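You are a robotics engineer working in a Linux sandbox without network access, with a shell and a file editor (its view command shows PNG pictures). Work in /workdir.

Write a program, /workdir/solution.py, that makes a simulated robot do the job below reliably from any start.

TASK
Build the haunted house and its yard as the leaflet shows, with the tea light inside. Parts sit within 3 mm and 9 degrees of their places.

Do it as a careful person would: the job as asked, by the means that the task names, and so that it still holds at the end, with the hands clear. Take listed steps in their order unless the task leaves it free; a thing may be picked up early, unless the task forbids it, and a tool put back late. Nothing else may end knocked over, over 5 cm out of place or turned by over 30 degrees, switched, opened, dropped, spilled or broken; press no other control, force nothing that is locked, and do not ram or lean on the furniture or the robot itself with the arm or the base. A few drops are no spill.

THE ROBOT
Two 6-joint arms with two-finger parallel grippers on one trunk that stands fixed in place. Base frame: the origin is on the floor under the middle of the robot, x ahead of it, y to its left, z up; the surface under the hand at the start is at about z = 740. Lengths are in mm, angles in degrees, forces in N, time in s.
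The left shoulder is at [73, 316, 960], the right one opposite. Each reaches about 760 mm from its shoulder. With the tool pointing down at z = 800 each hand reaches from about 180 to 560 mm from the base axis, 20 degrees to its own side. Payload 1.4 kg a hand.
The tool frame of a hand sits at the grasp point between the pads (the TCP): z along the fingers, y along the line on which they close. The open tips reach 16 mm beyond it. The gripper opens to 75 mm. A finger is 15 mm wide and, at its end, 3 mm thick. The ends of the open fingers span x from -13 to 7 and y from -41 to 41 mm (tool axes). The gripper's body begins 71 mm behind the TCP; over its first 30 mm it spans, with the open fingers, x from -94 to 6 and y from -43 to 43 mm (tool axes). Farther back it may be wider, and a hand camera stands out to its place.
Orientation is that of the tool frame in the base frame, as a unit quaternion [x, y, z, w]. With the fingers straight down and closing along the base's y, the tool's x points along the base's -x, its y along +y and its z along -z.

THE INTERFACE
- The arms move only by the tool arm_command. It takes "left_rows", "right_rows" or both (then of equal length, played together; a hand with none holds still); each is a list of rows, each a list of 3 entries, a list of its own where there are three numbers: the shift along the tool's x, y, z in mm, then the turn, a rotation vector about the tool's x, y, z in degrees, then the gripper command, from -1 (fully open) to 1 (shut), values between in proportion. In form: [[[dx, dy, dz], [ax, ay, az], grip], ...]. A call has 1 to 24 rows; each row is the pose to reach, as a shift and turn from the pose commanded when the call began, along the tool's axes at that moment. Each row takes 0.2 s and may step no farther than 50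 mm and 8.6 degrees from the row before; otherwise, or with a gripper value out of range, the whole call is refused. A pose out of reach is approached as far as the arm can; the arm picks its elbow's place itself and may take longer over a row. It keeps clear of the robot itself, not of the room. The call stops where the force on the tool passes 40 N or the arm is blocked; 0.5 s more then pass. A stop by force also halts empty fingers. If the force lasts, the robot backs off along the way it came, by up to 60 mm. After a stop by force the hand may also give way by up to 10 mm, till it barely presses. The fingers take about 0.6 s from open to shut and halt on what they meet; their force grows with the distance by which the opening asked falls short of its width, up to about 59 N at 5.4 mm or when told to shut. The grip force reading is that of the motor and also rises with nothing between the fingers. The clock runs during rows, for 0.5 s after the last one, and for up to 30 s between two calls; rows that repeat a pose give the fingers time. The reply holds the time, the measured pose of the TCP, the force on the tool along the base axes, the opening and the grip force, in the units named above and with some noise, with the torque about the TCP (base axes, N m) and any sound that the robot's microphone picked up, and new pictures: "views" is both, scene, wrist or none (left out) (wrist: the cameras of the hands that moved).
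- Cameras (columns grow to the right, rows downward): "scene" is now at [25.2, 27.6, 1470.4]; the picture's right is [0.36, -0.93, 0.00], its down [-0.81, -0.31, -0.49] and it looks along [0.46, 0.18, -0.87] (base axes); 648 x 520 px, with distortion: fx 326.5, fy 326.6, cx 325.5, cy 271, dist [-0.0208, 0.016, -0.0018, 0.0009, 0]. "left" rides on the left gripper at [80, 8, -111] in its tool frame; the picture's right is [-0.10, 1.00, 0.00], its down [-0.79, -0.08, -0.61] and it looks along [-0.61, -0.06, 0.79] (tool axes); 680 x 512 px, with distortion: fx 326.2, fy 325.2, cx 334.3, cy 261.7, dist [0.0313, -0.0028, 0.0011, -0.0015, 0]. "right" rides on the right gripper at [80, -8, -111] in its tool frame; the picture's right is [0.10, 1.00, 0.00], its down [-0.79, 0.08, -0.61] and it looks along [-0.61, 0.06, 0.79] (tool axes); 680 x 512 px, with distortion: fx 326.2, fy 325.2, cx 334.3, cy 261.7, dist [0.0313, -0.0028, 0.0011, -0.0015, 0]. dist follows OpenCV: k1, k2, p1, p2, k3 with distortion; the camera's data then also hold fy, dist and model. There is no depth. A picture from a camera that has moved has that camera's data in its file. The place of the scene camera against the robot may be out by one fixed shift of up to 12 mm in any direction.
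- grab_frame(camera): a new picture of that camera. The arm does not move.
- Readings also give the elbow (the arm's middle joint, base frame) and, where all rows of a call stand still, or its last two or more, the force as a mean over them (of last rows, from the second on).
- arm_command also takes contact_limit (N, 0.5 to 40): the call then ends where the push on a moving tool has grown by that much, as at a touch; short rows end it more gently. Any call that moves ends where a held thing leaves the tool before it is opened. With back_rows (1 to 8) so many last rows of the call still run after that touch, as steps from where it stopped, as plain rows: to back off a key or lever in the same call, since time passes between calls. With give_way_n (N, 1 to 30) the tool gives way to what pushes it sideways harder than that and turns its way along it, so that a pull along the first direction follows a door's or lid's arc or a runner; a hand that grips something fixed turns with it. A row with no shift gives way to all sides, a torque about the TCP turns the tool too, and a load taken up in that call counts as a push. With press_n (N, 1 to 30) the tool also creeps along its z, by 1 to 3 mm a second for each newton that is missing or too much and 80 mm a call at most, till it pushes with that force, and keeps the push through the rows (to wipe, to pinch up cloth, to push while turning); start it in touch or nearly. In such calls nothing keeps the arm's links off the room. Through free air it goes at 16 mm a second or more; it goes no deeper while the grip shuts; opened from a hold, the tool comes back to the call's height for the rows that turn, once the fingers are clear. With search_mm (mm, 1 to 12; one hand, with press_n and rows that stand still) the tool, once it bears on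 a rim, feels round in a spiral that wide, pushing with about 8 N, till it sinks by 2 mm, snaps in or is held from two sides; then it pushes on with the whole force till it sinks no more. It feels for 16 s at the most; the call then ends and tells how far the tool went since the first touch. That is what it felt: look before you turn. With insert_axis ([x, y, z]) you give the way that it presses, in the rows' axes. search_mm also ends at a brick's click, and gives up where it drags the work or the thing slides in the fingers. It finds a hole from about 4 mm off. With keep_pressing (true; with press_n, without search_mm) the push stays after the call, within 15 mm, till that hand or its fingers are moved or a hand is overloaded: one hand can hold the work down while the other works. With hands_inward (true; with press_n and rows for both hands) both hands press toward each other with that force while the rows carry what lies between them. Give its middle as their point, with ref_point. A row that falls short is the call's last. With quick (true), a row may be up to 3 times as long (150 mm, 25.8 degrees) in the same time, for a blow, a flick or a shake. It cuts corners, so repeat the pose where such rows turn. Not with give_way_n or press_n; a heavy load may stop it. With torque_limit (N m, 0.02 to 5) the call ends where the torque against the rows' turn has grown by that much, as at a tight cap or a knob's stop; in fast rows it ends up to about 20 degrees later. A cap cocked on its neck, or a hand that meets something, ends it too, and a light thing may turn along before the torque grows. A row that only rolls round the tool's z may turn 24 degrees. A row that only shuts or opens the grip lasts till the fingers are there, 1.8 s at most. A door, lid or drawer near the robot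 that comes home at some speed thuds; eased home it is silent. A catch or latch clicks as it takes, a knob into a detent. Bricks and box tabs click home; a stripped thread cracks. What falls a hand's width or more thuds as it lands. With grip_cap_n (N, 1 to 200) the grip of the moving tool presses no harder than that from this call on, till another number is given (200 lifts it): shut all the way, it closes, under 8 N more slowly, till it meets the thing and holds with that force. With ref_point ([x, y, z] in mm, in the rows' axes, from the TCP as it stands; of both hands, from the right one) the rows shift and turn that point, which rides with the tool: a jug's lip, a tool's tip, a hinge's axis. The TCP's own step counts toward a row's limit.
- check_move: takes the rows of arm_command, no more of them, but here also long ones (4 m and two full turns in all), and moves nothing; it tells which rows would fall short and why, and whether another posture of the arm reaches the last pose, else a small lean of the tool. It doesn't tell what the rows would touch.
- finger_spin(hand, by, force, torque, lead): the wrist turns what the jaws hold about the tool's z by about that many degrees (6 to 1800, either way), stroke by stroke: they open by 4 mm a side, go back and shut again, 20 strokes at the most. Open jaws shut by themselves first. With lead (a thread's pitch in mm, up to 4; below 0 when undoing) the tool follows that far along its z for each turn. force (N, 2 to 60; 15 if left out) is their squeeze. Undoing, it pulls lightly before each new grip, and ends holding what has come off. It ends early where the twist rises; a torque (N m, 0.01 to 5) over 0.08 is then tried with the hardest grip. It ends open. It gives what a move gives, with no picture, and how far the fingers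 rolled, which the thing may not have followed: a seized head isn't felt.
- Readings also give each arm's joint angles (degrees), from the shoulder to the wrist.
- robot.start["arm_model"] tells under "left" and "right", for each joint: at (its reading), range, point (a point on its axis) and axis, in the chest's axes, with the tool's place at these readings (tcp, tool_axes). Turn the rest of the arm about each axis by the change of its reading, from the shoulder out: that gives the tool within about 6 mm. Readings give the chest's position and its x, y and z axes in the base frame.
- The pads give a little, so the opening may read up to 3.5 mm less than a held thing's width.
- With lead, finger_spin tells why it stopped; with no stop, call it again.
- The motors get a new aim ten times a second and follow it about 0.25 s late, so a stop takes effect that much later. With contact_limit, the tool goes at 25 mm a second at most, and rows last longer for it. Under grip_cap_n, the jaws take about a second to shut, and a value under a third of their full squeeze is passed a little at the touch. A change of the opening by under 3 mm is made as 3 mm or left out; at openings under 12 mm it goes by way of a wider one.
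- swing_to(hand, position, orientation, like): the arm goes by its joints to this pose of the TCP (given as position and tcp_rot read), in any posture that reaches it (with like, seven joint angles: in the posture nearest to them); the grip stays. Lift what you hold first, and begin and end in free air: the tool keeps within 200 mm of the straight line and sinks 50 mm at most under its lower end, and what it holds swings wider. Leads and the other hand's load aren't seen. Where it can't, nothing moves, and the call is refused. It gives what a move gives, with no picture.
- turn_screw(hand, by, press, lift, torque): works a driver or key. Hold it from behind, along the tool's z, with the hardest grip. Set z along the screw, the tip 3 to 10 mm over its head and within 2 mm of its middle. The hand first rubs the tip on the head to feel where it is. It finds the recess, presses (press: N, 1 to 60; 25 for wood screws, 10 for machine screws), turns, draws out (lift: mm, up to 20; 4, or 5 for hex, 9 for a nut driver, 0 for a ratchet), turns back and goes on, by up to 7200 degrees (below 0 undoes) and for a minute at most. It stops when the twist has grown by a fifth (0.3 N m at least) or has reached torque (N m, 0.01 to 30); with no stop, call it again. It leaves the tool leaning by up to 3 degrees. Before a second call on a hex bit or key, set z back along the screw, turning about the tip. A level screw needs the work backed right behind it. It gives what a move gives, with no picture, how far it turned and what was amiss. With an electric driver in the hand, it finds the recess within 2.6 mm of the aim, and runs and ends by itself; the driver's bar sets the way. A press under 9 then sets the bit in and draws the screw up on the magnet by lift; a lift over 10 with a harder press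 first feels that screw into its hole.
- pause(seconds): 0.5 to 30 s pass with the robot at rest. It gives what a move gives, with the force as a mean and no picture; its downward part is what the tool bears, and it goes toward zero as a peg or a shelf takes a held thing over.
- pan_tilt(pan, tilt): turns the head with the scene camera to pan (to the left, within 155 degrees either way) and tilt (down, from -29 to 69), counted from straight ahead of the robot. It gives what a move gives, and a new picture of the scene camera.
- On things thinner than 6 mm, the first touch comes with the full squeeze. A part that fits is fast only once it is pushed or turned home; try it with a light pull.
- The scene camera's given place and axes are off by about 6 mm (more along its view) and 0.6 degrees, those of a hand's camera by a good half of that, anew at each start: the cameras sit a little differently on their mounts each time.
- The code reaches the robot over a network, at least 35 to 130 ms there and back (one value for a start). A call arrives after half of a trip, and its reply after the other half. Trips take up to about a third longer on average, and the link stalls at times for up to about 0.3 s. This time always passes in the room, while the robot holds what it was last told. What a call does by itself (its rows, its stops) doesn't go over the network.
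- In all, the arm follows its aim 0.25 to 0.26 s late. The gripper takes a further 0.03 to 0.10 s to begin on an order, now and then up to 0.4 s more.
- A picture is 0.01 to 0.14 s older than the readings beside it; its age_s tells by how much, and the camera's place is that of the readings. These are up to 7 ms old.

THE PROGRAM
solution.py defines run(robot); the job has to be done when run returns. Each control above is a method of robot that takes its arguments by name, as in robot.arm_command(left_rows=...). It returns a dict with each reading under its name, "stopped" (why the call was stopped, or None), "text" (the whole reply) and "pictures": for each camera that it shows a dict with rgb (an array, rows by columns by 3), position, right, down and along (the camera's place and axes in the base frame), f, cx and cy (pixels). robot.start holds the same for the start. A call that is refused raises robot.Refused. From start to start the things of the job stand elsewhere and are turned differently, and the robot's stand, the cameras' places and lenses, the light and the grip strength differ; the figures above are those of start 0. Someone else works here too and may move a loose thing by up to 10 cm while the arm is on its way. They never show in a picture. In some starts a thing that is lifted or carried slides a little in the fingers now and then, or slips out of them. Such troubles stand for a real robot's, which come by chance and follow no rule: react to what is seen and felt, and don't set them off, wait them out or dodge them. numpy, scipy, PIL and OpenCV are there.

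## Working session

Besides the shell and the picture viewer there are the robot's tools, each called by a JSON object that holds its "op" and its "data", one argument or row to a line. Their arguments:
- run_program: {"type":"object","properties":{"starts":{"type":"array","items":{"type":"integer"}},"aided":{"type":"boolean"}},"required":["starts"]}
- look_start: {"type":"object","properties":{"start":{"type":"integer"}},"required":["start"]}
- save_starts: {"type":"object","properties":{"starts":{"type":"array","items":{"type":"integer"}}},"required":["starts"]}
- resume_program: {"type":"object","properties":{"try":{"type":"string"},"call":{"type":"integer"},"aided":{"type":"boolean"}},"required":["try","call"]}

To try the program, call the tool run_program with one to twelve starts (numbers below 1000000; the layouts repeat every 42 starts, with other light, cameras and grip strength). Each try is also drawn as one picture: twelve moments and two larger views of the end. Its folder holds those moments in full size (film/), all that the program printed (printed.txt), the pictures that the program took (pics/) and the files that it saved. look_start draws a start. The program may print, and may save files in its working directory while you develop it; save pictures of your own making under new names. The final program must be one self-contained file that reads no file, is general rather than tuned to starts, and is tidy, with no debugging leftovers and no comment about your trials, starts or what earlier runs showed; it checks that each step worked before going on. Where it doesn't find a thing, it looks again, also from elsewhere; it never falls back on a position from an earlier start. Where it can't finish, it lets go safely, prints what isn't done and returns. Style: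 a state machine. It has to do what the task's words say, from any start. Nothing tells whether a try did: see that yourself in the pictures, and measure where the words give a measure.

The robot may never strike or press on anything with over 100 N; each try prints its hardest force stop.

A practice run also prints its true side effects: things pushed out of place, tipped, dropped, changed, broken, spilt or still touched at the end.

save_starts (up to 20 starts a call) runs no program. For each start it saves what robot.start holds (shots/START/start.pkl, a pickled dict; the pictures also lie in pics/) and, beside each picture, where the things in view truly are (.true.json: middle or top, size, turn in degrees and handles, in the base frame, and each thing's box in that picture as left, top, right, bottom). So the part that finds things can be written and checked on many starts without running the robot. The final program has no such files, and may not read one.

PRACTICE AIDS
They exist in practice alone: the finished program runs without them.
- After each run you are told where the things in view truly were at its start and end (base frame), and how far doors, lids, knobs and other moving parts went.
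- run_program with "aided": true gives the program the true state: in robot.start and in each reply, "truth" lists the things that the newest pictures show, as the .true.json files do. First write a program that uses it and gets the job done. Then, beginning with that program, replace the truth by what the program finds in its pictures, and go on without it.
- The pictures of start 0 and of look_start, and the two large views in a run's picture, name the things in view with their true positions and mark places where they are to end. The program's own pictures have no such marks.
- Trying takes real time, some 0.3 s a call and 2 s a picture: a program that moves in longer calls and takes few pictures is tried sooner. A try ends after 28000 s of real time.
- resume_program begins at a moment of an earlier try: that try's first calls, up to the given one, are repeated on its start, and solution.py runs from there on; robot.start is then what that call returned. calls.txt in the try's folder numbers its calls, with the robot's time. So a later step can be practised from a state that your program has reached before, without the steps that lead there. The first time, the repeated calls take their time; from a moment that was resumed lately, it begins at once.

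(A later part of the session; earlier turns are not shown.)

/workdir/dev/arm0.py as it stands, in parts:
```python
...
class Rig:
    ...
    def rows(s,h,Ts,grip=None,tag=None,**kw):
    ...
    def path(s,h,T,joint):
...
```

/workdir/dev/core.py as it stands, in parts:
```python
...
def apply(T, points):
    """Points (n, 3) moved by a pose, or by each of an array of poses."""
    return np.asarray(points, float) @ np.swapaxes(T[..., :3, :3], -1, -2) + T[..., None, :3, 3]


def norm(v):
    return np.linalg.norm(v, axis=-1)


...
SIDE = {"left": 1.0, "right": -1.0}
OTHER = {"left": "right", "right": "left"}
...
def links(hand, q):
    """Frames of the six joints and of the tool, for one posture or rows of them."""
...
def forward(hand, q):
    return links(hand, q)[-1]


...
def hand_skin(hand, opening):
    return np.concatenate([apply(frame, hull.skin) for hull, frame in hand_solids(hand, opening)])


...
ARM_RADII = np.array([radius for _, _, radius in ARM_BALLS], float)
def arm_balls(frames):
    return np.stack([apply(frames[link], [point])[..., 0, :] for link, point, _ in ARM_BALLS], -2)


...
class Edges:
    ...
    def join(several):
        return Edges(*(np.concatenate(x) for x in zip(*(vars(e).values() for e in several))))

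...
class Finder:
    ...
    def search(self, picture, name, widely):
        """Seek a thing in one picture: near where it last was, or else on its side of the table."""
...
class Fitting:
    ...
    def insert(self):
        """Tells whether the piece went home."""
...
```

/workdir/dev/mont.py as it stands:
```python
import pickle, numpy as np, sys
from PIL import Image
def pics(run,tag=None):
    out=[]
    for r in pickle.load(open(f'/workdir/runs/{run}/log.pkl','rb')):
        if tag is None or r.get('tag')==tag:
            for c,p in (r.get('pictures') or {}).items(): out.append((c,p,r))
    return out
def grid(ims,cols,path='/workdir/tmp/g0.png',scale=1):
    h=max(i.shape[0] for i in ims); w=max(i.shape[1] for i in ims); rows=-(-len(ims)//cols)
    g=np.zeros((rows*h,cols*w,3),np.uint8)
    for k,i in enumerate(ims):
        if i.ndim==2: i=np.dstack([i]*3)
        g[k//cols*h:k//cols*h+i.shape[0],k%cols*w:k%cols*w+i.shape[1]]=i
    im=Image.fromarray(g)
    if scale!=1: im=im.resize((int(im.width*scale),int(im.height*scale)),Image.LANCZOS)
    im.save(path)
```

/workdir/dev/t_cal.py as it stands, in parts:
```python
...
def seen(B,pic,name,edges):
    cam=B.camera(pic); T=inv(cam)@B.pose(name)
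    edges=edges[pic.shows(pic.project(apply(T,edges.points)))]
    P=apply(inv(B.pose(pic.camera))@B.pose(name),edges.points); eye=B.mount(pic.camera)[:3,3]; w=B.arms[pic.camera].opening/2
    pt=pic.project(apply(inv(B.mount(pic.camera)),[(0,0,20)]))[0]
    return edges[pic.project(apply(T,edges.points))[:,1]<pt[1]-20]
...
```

```bash
cd /workdir/dev; cat > laps.py <<'EOF'
import sys,re,glob
for run in sorted(glob.glob(f'/workdir/runs/{sys.argv[1]}')):
    seq=[]
    for l in open(run+'/log.txt'):
        if re.search(r'#\d+ FIT ',l) or 'drawn' in l: seq=[]
        m=re.search(r'#(\d+) +[lr] (\w+)<(\w+) rows.*state \[(.*?)\]',l)
        if m:
            s=[float(v) for v in m[4].split()]; seq.append((m[3],s))
        m=re.search(r'GLANCE (\w+) .* state \[(.*?)\]',l)
        if m: seq.append(('G',[float(v) for v in m[2].split()]))
        m=re.search(r'#(\d+) +INSERT (.*) (left|right) lap manner (\S+) (\w+) (\d+)s',l)
        if m:
            kinds=[k for k,s in seq]; first=kinds.index('lower') if 'lower' in kinds else 0
            rest=[(k,s) for k,s in seq[first:]]
            if any(k not in('lower','G') for k,s in rest) or m[5]!='OK':
                i=next((i for i,(k,s) in enumerate(rest) if k not in ('lower','G')),1)
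                print(run.split('start')[-1],m[1],m[2],m[3][0],m[5],m[6]+'s',' | '.join(f'{k[0]} {s[0]:.1f} {s[1]:.1f} {s[2]:.1f}' for k,s in rest[i-1:] if k not in('settle',))[:330])
EOF
python3 laps.py '02[24]_*'
```

```text
126 140 window gable l OK 19s l -0.6 1.1 8.1 | w 0.2 0.8 3.2 | l 0.1 0.4 0.6 | G 0.4 -0.2 0.2
126 182 door gable l OK 17s l -0.0 0.9 35.4 | h 0.3 1.2 38.3 | h 0.2 1.4 38.2 | l 0.9 0.1 27.9 | l 0.1 -0.0 18.3 | l 0.5 -0.3 9.1 | l -1.3 -0.4 0.3 | G 0.1 0.4 0.5
129 202 window gable l OK 18s l 2.8 -0.9 7.6 | w -2.6 -0.9 -0.3 | G -0.7 -0.3 0.8
129 234 door gable l OK 17s l 0.8 0.5 6.9 | w 0.9 0.6 4.6 | l 0.3 0.7 -0.8 | G 0.1 -0.0 0.0
131 160 window gable l OK 16s l 0.4 -0.1 7.1 | w 0.1 -0.1 6.9 | l -0.0 -0.1 -0.1 | G -0.6 0.0 0.0
131 554 tall tree l FAIL 50s l 0.1 -0.7 29.7 | h -0.6 -0.3 31.7 | h -0.4 -0.9 32.0 | l -1.0 -0.3 23.9 | l -1.4 -0.1 14.8 | l -1.0 -0.7 6.0 | l -0.9 -0.7 5.8 | w -0.5 -1.6 5.9 | l -0.6 -1.1 5.9 | w -0.8 -1.1 6.2 | l -0.4 -1.7 5.8 | w -0.5 -1.7 5.9 | l -0.4 -0.7 5.7 | w -0.3 -1.6 5.7 | l -0.1 -1.8 5.3
131 584 tall tree l FAIL 60s l -1.5 -0.2 33.9 | h -2.2 -0.2 36.9 | h 0.1 0.1 37.2 | l -0.9 -0.3 33.7 | h -1.6 -0.1 37.1 | h -0.8 -0.0 36.7 | l -1.8 0.1 33.4 | w -1.2 -1.3 33.8 | l -2.2 -0.3 33.3 | w -1.5 -0.3 33.7 | l -1.5 -0.6 33.4 | w -0.8 -1.8 33.7 | l -1.1 -0.8 33.4
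136 151 window gable l OK 18s l 0.9 -1.2 34.9 | h 1.0 -2.1 37.2 | h 0.3 -2.0 35.6 | l 0.1 0.5 29.9 | l 0.3 0.4 19.8 | l 0.6 0.5 9.9 | l -0.5 0.5 0.4 | G 0.2 0.1 0.3
137 166 window gable l OK 16s l -0.6 0.3 7.0 | w -1.0 0.6 3.7 | l -0.3 0.3 -0.4 | G -0.5 0.4 0.3
137 202 door gable l OK 22s l 0.3 -0.8 7.6 | w 1.0 -0.8 7.2 | l -2.1 -0.7 7.2 | w 1.1 -0.6 2.3 | l -0.6 -0.5 0.3 | G 0.4 -0.6 0.2
139 135 window gable l OK 27s l 0.6 0.6 34.8 | h -0.6 0.4 36.2 | h -1.2 -0.1 35.3 | l 0.2 0.5 28.1 | l 0.5 0.6 18.2 | l 0.2 0.3 8.0 | l 1.0 0.3 6.9 | w 1.6 0.3 6.9 | l 1.0 1.0 7.0 | w 0.3 -0.8 0.7 | G -0.4 0.1 0.8
139 164 door gable l OK 16s l 0.1 -0.1 6.8 | w -0.1 -1.5 0.5 | G -0.3 -0.0 0.6
140 217 window gable l OK 25s l 0.6 -0.4 34.7 | h -0.0 -1.5 36.1 | h 0.8 -1.5 38.5 | l 0.3 0.5 31.9 | l -0.0 0.3 22.9 | l 0.2 0.3 15.7 | l 0.5 0.5 7.7 | l 1.3 0.3 0.2 | G -0.2 0.3 0.1
151 174 window gable l OK 24s l 0.1 0.9 7.4 | w 0.7 1.2 7.5 | l 0.2 0.6 7.2 | w 0.6 1.4 4.0 | l 0.9 0.6 0.2 | G 0.2 0.4 0.6
151 207 door gable l OK 23s l -1.0 0.9 7.4 | w -0.7 0.3 7.8 | l -0.6 0.5 7.3 | w -0.7 1.3 3.5 | l -1.3 0.9 0.2 | G -0.0 0.5 0.3
151 455 tall tree l OK 23s l -0.3 -0.2 38.7 | h -1.4 -1.2 39.1 | h -2.2 -0.1 41.9 | l -1.3 -0.3 30.7 | l -1.6 0.2 20.9 | l -1.1 -0.3 12.8 | l -0.7 -0.3 3.7 | l -0.7 0.4 -1.4 | G -0.8 -0.3 -0.4
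153 154 window gable l OK 17s l -0.5 -1.7 7.3 | w -1.7 -2.0 0.2 | G -0.5 0.1 0.2
153 188 door gable l OK 20s l 1.4 -0.5 7.0 | w 1.5 -1.0 7.4 | l 1.3 -0.4 6.9 | w 1.5 -1.1 2.5 | l 1.2 -0.6 -0.0 | G -0.6 -0.1 0.3
159 142 window gable l OK 14s l -0.4 -1.3 7.3 | w -1.1 -1.6 0.3 | G 0.3 -0.1 0.1
164 154 window gable l OK 18s l -0.2 0.3 7.2 | w -0.0 -0.4 0.3 | G -0.3 0.1 0.6
170 632 window gable r OK 22s l 0.6 1.1 6.6 | w 1.4 -0.1 6.3 | l -0.6 0.4 6.6 | w 4.6 -1.1 -0.9 | G 0.3 -0.4 0.9
170 660 door gable l OK 14s l -0.8 0.1 7.9 | w 0.7 -2.1 0.7 | G 0.5 -0.4 0.5
182 200 window gable l OK 21s l 1.1 -0.3 6.5 | w -0.7 0.1 6.6 | l 0.5 0.1 6.6 | w -2.1 -2.0 -0.7 | G -0.4 0.1 0.1
182 241 door gable l OK 27s l -0.2 0.2 34.9 | h -0.7 -0.2 35.6 | h -3.0 0.3 35.5 | l -0.6 0.9 27.4 | l -0.2 1.3 17.2 | l -0.2 1.0 8.3 | l 0.6 0.8 7.6 | w -0.3 0.1 1.2 | G -0.6 0.2 1.6
182 274 ridge l OK 16s l -1.1 -0.7 11.0 | h -0.2 -2.1 12.6 | h -1.3 -1.4 13.8 | l -0.2 -0.0 6.3 | l -0.6 -0.1 -0.9 | G -0.3 0.1 -0.8
186 463 window gable l OK 22s l 1.1 -0.6 6.6 | w 1.6 -0.3 7.1 | l 1.3 -0.2 6.5 | w 1.5 -1.4 0.9 | G -0.1 -0.1 1.0
186 495 door gable l OK 23s l 0.8 0.9 6.6 | w 0.5 0.3 6.6 | l 0.2 0.1 6.1 | w 0.5 0.0 6.8 | l -0.6 -0.0 3.5 | w -0.1 0.4 -0.3 | G 0.1 0.0 0.1
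194 165 window gable r FAIL 44s l -1.2 -1.4 12.1 | h -0.3 -0.7 13.8 | h 1.5 -2.2 12.7 | l 0.7 -0.8 9.8 | l 0.0 -1.0 9.9 | h 0.9 -0.9 11.6 | h 1.0 -2.2 10.2 | l 0.1 -2.0 8.9 | w 1.5 -1.7 2.4 | l -0.4 -1.6 2.9 | w 0.7 -1.5 1.8 | l 0.4 -1.1 2.2 | w 0.7 -1.1 2.2 | l -0.2 -0.8 2.8
196 202 window gable l OK 14s l -0.1 -0.4 7.2 | w -1.7 -2.2 -0.5 | G -0.2 -0.2 0.4
196 237 door gable l OK 17s l -0.5 0.5 6.7 | w -0.1 0.8 1.5 | G 0.1 -0.0 1.2
197 285 window gable r OK 22s l 0.6 0.8 35.1 | h 1.2 -0.9 36.0 | h -0.2 -2.0 35.4 | l -0.4 0.2 28.6 | l -0.7 0.8 19.3 | l -0.5 1.0 11.4 | l -0.8 0.2 3.5 | l -1.0 0.4 -0.1 | G -0.0 0.2 0.5
197 339 door gable l FAIL 39s l -0.8 3.3 34.9 | h -0.8 3.7 36.1 | h 0.4 1.0 37.2 | l -0.5 1.2 34.9 | h -0.4 1.8 36.6 | h 0.2 1.0 37.1 | l -0.3 -0.3 27.1 | l 0.2 -1.3 16.5 | l 0.4 -1.4 7.7 | l -0.6 -0.5 6.9 | w 0.9 -0.9 6.8 | l -0.1 -1.0 7.2 | w 0.6 -1.3 7.3 | l -0.0 -1.1 7.0 | w 0.5 -1.2 7.2 | l -2.4 -0.8 7.4
197 377 door gable l OK 37s l 0.0 4.2 34.9 | h 0.7 0.5 38.5 | h 0.6 0.8 36.6 | l -1.1 1.5 34.8 | h -0.8 3.0 35.4 | h 0.3 1.7 35.8 | l -0.2 1.6 34.7 | w 1.3 -0.7 28.2 | l 0.8 -0.5 18.2 | l 0.8 -0.8 8.3 | l -0.1 -0.8 7.5 | w 0.9 -0.9 7.7 | l -0.3 -1.0 7.3 | w 2.1 1.8 0.2 | G -0.0 0.5 0.3
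197 539 bat l OK 15s l 1.5 -7.0 7.0 | w 1.3 -5.5 7.8 | l 1.1 -6.7 6.5 | w 0.3 -5.1 7.6 | l 0.4 -0.4 -0.9 | G -0.3 -0.9 -1.1
198 179 door gable l OK 14s l 0.4 1.0 7.2 | w 1.3 -0.0 0.4 | G -0.0 -0.0 -0.1
199 188 window gable l OK 23s l -0.4 1.3 8.2 | w -1.1 0.9 8.0 | l 0.5 0.7 8.1 | w -4.5 1.2 1.7 | l -1.4 1.4 0.7 | G 0.1 0.2 0.4
199 226 door gable l OK 24s l -0.0 1.4 69.0 | h -1.7 1.9 70.2 | h -0.7 0.4 72.0 | l -1.2 1.4 60.6 | l -0.9 1.2 50.7 | l -0.8 0.5 40.9 | l -0.1 0.1 31.5 | l -0.4 0.8 21.1 | l -0.7 0.8 11.2 | l -1.1 0.6 7.3 | w -1.0 0.2 7.6 | l -1.4 0.1 1.0 | G 0.4 0.2 0.8
199 833 tall tree l OK 22s l -1.1 0.2 30.3 | h -0.2 0.7 31.5 | h 0.1 0.3 31.8 | l -0.3 0.3 24.0 | l -0.8 -0.9 15.6 | l -1.6 0.3 6.1 | l -2.0 0.1 -0.3 | G 0.6 1.2 0.0
200 172 window gable l OK 31s l -0.5 0.4 34.3 | h 0.2 2.1 36.6 | h 0.4 1.1 35.7 | l -1.7 0.4 34.0 | h -0.2 0.5 34.9 | h 0.4 -0.8 37.3 | l 0.3 -0.5 28.2 | l 0.2 -0.9 17.3 | l 0.3 -0.6 7.3 | l 0.3 -0.6 6.8 | w 0.7 -1.3 0.4 | G 0.3 0.0 0.4
201 198 window gable l OK 15s l 2.9 -0.1 6.3 | w 0.0 -1.2 -1.0 | G -0.3 -0.0 -0.3
201 377 bat l OK 34s l 0.8 1.9 10.8 | h 1.0 1.6 16.5 | h -0.9 -0.3 11.4 | l 0.3 0.9 10.4 | l -0.0 -0.2 8.9 | w -0.2 -2.4 9.4 | l -0.0 -1.9 8.4 | w 0.9 -1.5 9.9 | l 0.6 0.2 10.0 | w -0.1 -3.1 9.3 | l 0.5 -0.4 10.2 | w 0.5 -3.4 4.8 | l 0.2 -1.3 -0.3 | G -0.9 -0.2 -0.3
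208 190 door gable l OK 16s l -0.9 -0.9 7.1 | w -0.4 -0.8 5.2 | l -0.4 -0.7 -0.4 | G -0.1 0.3 -0.1
```

```bash
cd /workdir/dev; cat > /tmp/q.py <<'EOF'
import sys; sys.path.insert(0,'/workdir/dev')
from load import *
import pickle,glob
rows=[];seen=set()
for f in sorted(glob.glob('/workdir/runs/02[24]*/calls.pkl')):
    L=pickle.load(open(f,'rb'))
    for n,k,kw,r in L:
        if k!='arm_command': continue
        s=str([r[key] for key in r if 'reach' in key])
        if 'left_joint angles' not in r or 'right_joint angles' not in r: continue
        q={a:np.delete(r[a+'_joint angles'],2) for a in SIDE}
        key=(f,*(np.r_[q['left'],q['right']]/3).round())
        if key in seen and 'other arm' not in s: continue
        seen.add(key)
        b={a:arm_balls(links(a,q[a])) for a in SIDE}
        D=norm(b['left'][:,None]-b['right'])-ARM_RADII[:,None]-ARM_RADII
        if D.min()>220: continue
        T={a:forward(a,q[a]) for a in SIDE}
        sk={a:apply(T[a],hand_skin(a,20))[::2] for a in SIDE}
        hh=norm(sk['left'][:,None]-sk['right']).min()
        hb=np.min([(norm(sk[a][:,None]-b[OTHER[a]])-ARM_RADII).min(0) for a in SIDE],0)
        rows.append(('other arm' in s,D.min(),hh,hb.min(),hb.argmin(),*np.unravel_index(D.argmin(),D.shape)))
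R=np.array(rows,float); ok=R[R[:,0]==0]
print(len(ok))
for i,n in ((1,'balls'),(2,'hands'),(3,'hand-arm')): print(n,np.sort(ok[:,i])[:25].round())
print(ok[np.argsort(ok[:,3])[:14]].round()); print(ok[np.argsort(ok[:,1])[:8]].round());print(R[R[:,0]==1].round())
EOF
python3 /tmp/q.py
```

```text
4501
balls [23. 26. 27. 29. 30. 30. 32. 33. 34. 34. 34. 35. 35. 35. 35. 35. 36. 36. 36. 36. 36. 36. 36. 37. 37.]
hands [ 2.  4.  5.  6.  6.  7.  7.  7.  9.  9. 10. 10. 11. 12. 12. 12. 12. 13. 13. 13. 13. 14. 14. 15. 16.]
hand-arm [17. 24. 26. 26. 26. 26. 27. 27. 28. 28. 28. 29. 30. 30. 30. 31. 31. 31. 31. 32. 32. 32. 32. 32. 32.]
[[  0. 151.  69.  17.  13.  14.  13.]
 [  0.  92.  36.  24.  13.  13.  12.]
 [  0. 103.  48.  26.  13.  13.  13.]
 [  0. 118.  52.  26.  13.  13.  14.]
 [  0.  93.  37.  26.  13.  13.  12.]
 [  0. 108.  51.  26.  13.  13.  13.]
 [  0. 117.  51.  27.  13.  13.  14.]
 [  0. 164.  77.  27.  13.  14.  13.]
 [  0.  70.  29.  28.  13.  13.  14.]
 [  0.  69.  29.  28.  13.  13.  14.]
 [  0.  88.  34.  28.  13.  13.  13.]
 [  0.  96.  40.  29.  13.  13.  12.]
 [  0. 153.  66.  30.  13.  12.  13.]
 [  0.  92.  41.  30.  13.  13.  13.]]
[[ 0. 23. 78. 90.  3.  3. 13.]
 [ 0. 26. 70. 86.  9.  3. 13.]
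 [ 0. 27. 54. 73. 12. 13.  8.]
 [ 0. 29. 30. 52. 14.  5. 13.]
 [ 0. 30. 27. 56. 14.  5. 13.]
 [ 0. 30. 91. 97.  3.  3. 13.]
 [ 0. 32. 27. 61. 14.  5. 13.]
 [ 0. 33. 30. 63. 14.  5. 13.]]
[[  1.  79. 108.  50.   6.   6.  13.]
 [  1.  36.  95.  57.   5.  13.   6.]
 [  1.  28.  29.  53.  14.   5.  13.]
 [  1.  28.  29.  53.  14.   5.  13.]
 [  1.  27.  27.  52.  14.   5.  13.]
 [  1.  28.  27.  52.  14.   5.  13.]
 [  1.  32.  48.  37.   8.  13.   6.]
 [  1.  35.  52.  46.   8.  13.   6.]
 [  1.  34.  52.  45.   8.  13.   6.]
 [  1.  35.  52.  46.   8.  13.   6.]
 [  1. 102. 102.  42.  10.  13.   6.]]
```

```bash
cd /workdir/dev; ./lg 024_start186 868 900 -m -f | cut -c1-170 | grep -v "ok sh 0.[789]" | head -50; ./lg 024_start186 1130 1190 -m | cut -c1-170 | tail -42
```

```text
1285#868 r forked tree: ok sh 1.00 am 47 su 0 d [0.1 -0.2 -0.3 -0.0 0.2 -0.0]
1285#869 l left rack: ok sh 0.68 am 247 su 1 d [-0.4 -0.1 0.1 0.0 -0.0 -0.0]
1285#869 l forked tree: ok sh 0.63 am 58 su 1 d [-0.5 -0.0 -0.4 -0.0 0.4 -0.0]
1288#870 l slide<hoverx2 w 3.5 state [-0.3 0.5 12.1 15.7 0.1 0.0] edge [-0.3 -0.6 3.5]
1289#871 l slide<settlex2 w 3.5 state [-0.5 0.6 11.4 15.8 0.1 -0.2] edge [-0.5 -0.6 2.8]
1290#872 l slide<settlex2 w 3.5 state [-0.2 0.9 11.7 15.9 0.1 0.1] edge [-0.1 -1.0 3.1]
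1291#873 l slide<landx4 w 3.5 state [-0.0 1.0 7.2 15.9 0.1 -0.3] edge [-0.0 -1.1 -1.3]
1291#875 l left rack: ok sh 0.64 am 242 su 1 d [-0.2 -0.1 -0.8 -0.1 -0.2 -0.1]
1291#875 l forked tree: ok sh 0.53 am 49 su 1 d [-0.1 -0.4 0.0 -0.3 0.2 0.2]
1291#875 GLANCE land forked tree aim [0.0 -2.0] read [-0.4 -0.9 -1.5] seen [0.1 -1.0 -0.8] state [0.1 0.9 7.8 15.9 0.0 -0.4]
1295#876 l follow<hookx10 w 3.5 state [-1.1 -0.6 5.7 16.1 -0.0 -0.1] edge [-1.1 0.5 -2.9]
1295#878 l left rack: ok sh 0.66 am 253 su 4 d [-0.9 -1.3 -1.4 -0.1 -0.3 0.2]
1295#878 l forked tree: NO sh 0.41 am 34 su 1 d [-0.2 -0.4 -0.1 -0.3 0.1 0.2]
1295#878 GLANCE hook forked tree aim [0.0 -2.0] read [-1.0 0.3 -3.0] seen [-0.0 -1.3 -1.8] state [0.0 1.2 6.8 16.8 -0.1 -0.6]
1299#879 l follow<rightx12 w 3.5 state [2.7 -0.8 -2.1 0.3 -0.1 -0.3] edge [2.7 0.8 -10.1]
1299#881 l left rack: ok sh 0.62 am 211 su 5 d [-1.2 -0.4 -1.3 -0.3 -0.1 -0.1]
1299#881 l forked tree: ok sh 0.55 am 38 su 0 d [0.1 -0.1 0.1 0.0 0.1 0.0]
1299#881 GLANCE press_home forked tree aim [0.0 -2.0] read [2.3 0.5 -10.0] seen [3.8 -0.2 -8.6] state [3.8 0.2 -0.5 0.9 -0.2 -0.4]
1299#881 INSERT forked tree left slot manner -1 FAIL 14s
1301#882 l slide<back_outx2 w 3.5 state [0.1 0.3 -1.6 0.0 0.2 -0.5] edge [0.0 -0.3 -9.6]
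1303#883 l slide<risex5 w 3.5 state [0.1 -0.1 21.3 0.0 0.2 -0.5] edge [0.0 0.1 13.3]
1303#883 drawn forked tree True shortfall -0.3
1304#884 l slide<back_outx7 w 3.5 state [0.3 2.1 22.4 16.2 -0.2 0.5] edge [0.3 -2.1 13.8]
1304#885 r forked tree: ok sh 1.00 am 50 su 1 d [1.0 -0.2 -0.5 -0.0 -0.5 -0.0]
1304#886 l left rack: ok sh 0.65 am 238 su 4 d [-1.0 0.5 0.7 0.1 0.1 0.1]
1304#886 l forked tree: ok sh 0.50 am 46 su 2 d [-0.6 -0.0 -0.3 -0.0 0.4 -0.0]
1307#887 l slide<hoverx2 w 3.5 state [0.1 -0.2 11.1 15.6 0.2 -0.2] edge [0.1 0.1 2.5]
1308#888 l slide<settlex2 w 3.5 state [0.3 0.1 11.5 15.7 0.2 -0.4] edge [0.3 -0.2 3.0]
1309#889 l slide<settlex2 w 3.5 state [0.6 0.9 12.0 15.8 -0.1 -0.0] edge [0.6 -0.9 3.5]
1310#890 l slide<landx4 w 3.5 state [-0.1 0.3 7.0 15.8 0.1 -0.2] edge [-0.1 -0.4 -1.5]
1310#892 l left rack: ok sh 0.62 am 235 su 2 d [-0.1 0.3 -0.6 0.1 -0.2 0.1]
1310#892 l forked tree: ok sh 0.51 am 47 su 1 d [-0.3 -0.3 -0.1 -0.3 0.2 0.3]
1310#892 GLANCE land forked tree aim [0.0 -2.0] read [0.3 -1.2 -1.5] seen [0.4 -0.9 -1.0] state [0.4 0.8 7.5 15.6 0.1 -0.2]
1314#893 l follow<hookx10 w 3.5 state [0.8 -0.1 5.5 16.2 -0.2 -0.1] edge [0.8 0.0 -3.0]
1314#895 l left rack: ok sh 0.64 am 244 su 3 d [0.4 -0.7 -1.9 -0.0 -0.4 0.1]
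1314#895 l forked tree: ok sh 0.55 am 45 su 2 d [-0.3 -0.4 -0.1 -0.1 0.2 -0.1]
1314#895 GLANCE hook forked tree aim [0.0 -2.0] read [0.8 -0.0 -3.1] seen [0.4 -1.0 -1.8] state [0.4 0.9 6.8 16.7 0.2 -0.6]
1318#896 l follow<rightx12 w 3.5 state [2.4 0.3 -1.9 0.6 0.2 -0.4] edge [2.4 -0.3 -9.9]
1318#898 l left rack: ok sh 0.62 am 215 su 3 d [-0.1 0.2 -1.2 -0.2 -0.2 -0.1]
1318#898 l forked tree: ok sh 0.57 am 39 su 0 d [0.1 -0.2 0.0 -0.1 0.0 0.0]
1318#898 GLANCE press_home forked tree aim [0.0 -2.0] read [2.4 -0.2 -9.9] seen [2.6 -0.3 -8.6] state [2.6 0.3 -0.6 0.9 0.1 -0.5]
1318#898 INSERT forked tree left slot manner -1 OK 14s
1320#899 l relax<let_gox2 w 3.5 state [2.0 1.6 -1.3 0.6 0.3 -0.4] edge [2.0 -1.6 -9.3]
1322#900 l jaws<let_gox2 w 13.4 state [1.4 1.2 -2.1 0.5 0.3 -0.4] edge [1.4 -1.2 -10.1]
1646#1149 drawn forked tree True shortfall 0.6
1648#1150 l slide<back_outx7 w 3.2 state [0.1 -3.3 20.2 -16.0 -0.2 0.2] edge [0.1 -3.4 12.0]
1648#1150 PRINT fit: the forked tree does not go in
1648#1150 RECOVER forked tree cpu 463
1648#1150 CARRY forked tree cpu 463
1657#1152 l travel<gox30 w 3.2
1657#1152 FIT forked tree cpu 464
1667#1154 r travel<post_watcherx34 w 35.2
1669#1157 l slide<hoverx2 w 3.2 state [0.1 -0.0 11.2 15.9 0.1 -0.5] edge [0.1 -0.1 2.6]
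1670#1158 l slide<settlex2 w 3.2 state [-0.3 -0.4 10.9 15.6 0.3 -0.2] edge [-0.3 0.4 2.4]
1671#1159 l slide<settlex2 w 3.2 state [0.6 1.5 12.2 15.9 -0.1 -0.1] edge [0.6 -1.6 3.6]
1672#1160 l slide<landx4 w 3.2 state [-0.9 1.6 8.1 16.3 0.0 0.0] edge [-0.9 -1.7 -0.5]
1672#1162 GLANCE land forked tree aim [0.0 -2.0] read [-0.9 -1.6 -0.5] seen [0.8 -2.2 -0.1] state [0.8 2.2 8.4 16.3 -0.2 -0.2]
1676#1163 l follow<hookx10 w 3.2 state [0.3 -1.1 6.8 16.4 -0.3 0.1] edge [0.3 1.0 -1.8]
1676#1165 l forked tree: NO sh 0.48 am 44 su 1 d [0.2 -0.2 0.2 -0.1 0.1 -0.1]
1676#1165 GLANCE hook forked tree aim [0.0 -2.0] read [0.9 0.2 -1.8] seen [0.5 -0.9 -1.1] state [0.5 0.8 7.4 16.6 -0.6 -0.4]
1679#1166 l follow<hookx10 w 3.2 state [1.7 -0.9 6.3 16.9 -0.6 0.2] edge [1.7 0.8 -2.3]
1679#1168 l forked tree: NO sh 0.46 am 43 su 3 d [0.3 -0.0 0.3 0.2 0.2 -0.2]
1679#1168 GLANCE hook forked tree aim [0.0 -2.0] read [1.7 0.2 -2.2] seen [0.9 -0.6 -1.4] state [0.9 0.5 7.2 17.1 -0.6 -0.2]
1683#1169 l follow<hookx10 w 3.2 state [1.8 -1.6 6.0 17.3 -0.6 0.3] edge [1.8 1.5 -2.6]
1683#1171 l forked tree: NO sh 0.49 am 46 su 4 d [0.2 -0.0 0.4 0.4 0.2 -0.1]
1683#1171 GLANCE hook forked tree aim [0.0 -2.0] read [2.5 1.0 -2.7] seen [0.9 -0.6 -1.4] state [0.9 0.5 7.2 17.7 -0.5 -0.2]
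1683#1171 INSERT forked tree left slot manner -1 FAIL 16s
1685#1172 l slide<risex4 w 3.2 state [2.0 -0.7 21.3 17.5 -0.5 0.2] edge [2.0 0.6 12.7]
1685#1172 drawn forked tree True shortfall -0.2
1686#1173 l slide<back_outx2 w 3.2 state [2.0 -0.3 19.9 15.9 0.0 -0.6] edge [2.0 0.2 11.3]
1689#1176 l slide<hoverx2 w 3.2 state [-0.4 -0.4 11.0 16.0 -0.1 -0.1] edge [-0.4 0.3 2.4]
1690#1177 l slide<settlex2 w 3.2 state [-0.7 -0.6 10.4 15.8 -0.1 -0.1] edge [-0.7 0.5 1.9]
1691#1178 l slide<settlex2 w 3.2 state [0.4 -0.3 10.0 15.8 -0.1 -0.1] edge [0.4 0.3 1.5]
1692#1179 l slide<settlex2 w 3.2 state [0.2 0.7 11.6 15.7 0.0 -0.0] edge [0.2 -0.8 3.1]
1693#1180 l slide<landx4 w 3.2 state [-0.6 0.8 7.0 16.0 0.1 0.1] edge [-0.6 -0.9 -1.6]
1693#1182 l forked tree: NO sh 0.48 am 40 su 4 d [0.2 0.1 0.4 0.4 0.3 0.3]
1693#1182 GLANCE land forked tree aim [0.0 -2.0] read [-0.5 -1.2 -1.6] seen [-0.5 -0.7 -1.5] state [-0.5 0.7 7.0 15.7 0.1 -0.3]
1697#1183 l follow<hookx10 w 3.2 state [0.1 -0.1 6.0 16.5 -0.2 0.3] edge [0.1 -0.0 -2.6]
1697#1185 l forked tree: NO sh 0.43 am 36 su 4 d [0.3 -0.0 0.5 0.3 0.3 0.2]
1697#1185 GLANCE hook forked tree aim [0.0 -2.0] read [0.1 -0.3 -2.6] seen [-0.2 -0.9 -1.7] state [-0.2 0.8 6.9 16.6 0.0 -0.2]
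1701#1186 l follow<rightx12 w 3.2 state [1.9 0.5 -0.4 0.4 0.0 -0.3] edge [1.9 -0.5 -8.4]
1701#1188 l forked tree: NO sh 0.49 am 39 su 1 d [-0.2 0.3 0.0 0.5 0.3 0.0]
1701#1188 GLANCE press_home forked tree aim [0.0 -2.0] read [1.9 -0.6 -8.4] seen [1.6 -0.0 -7.5] state [1.6 0.0 0.5 0.0 0.2 -0.6]
1701#1188 INSERT forked tree left slot manner -1 OK 15s
1703#1189 l relax<let_gox2 w 3.2 state [1.4 1.7 0.4 0.7 0.2 -0.4] edge [1.4 -1.7 -7.6]
1704#1190 l jaws<let_gox2 w 13.1 state [1.8 1.6 0.3 0.7 0.2 -0.4] edge [1.8 -1.6 -7.7]
```

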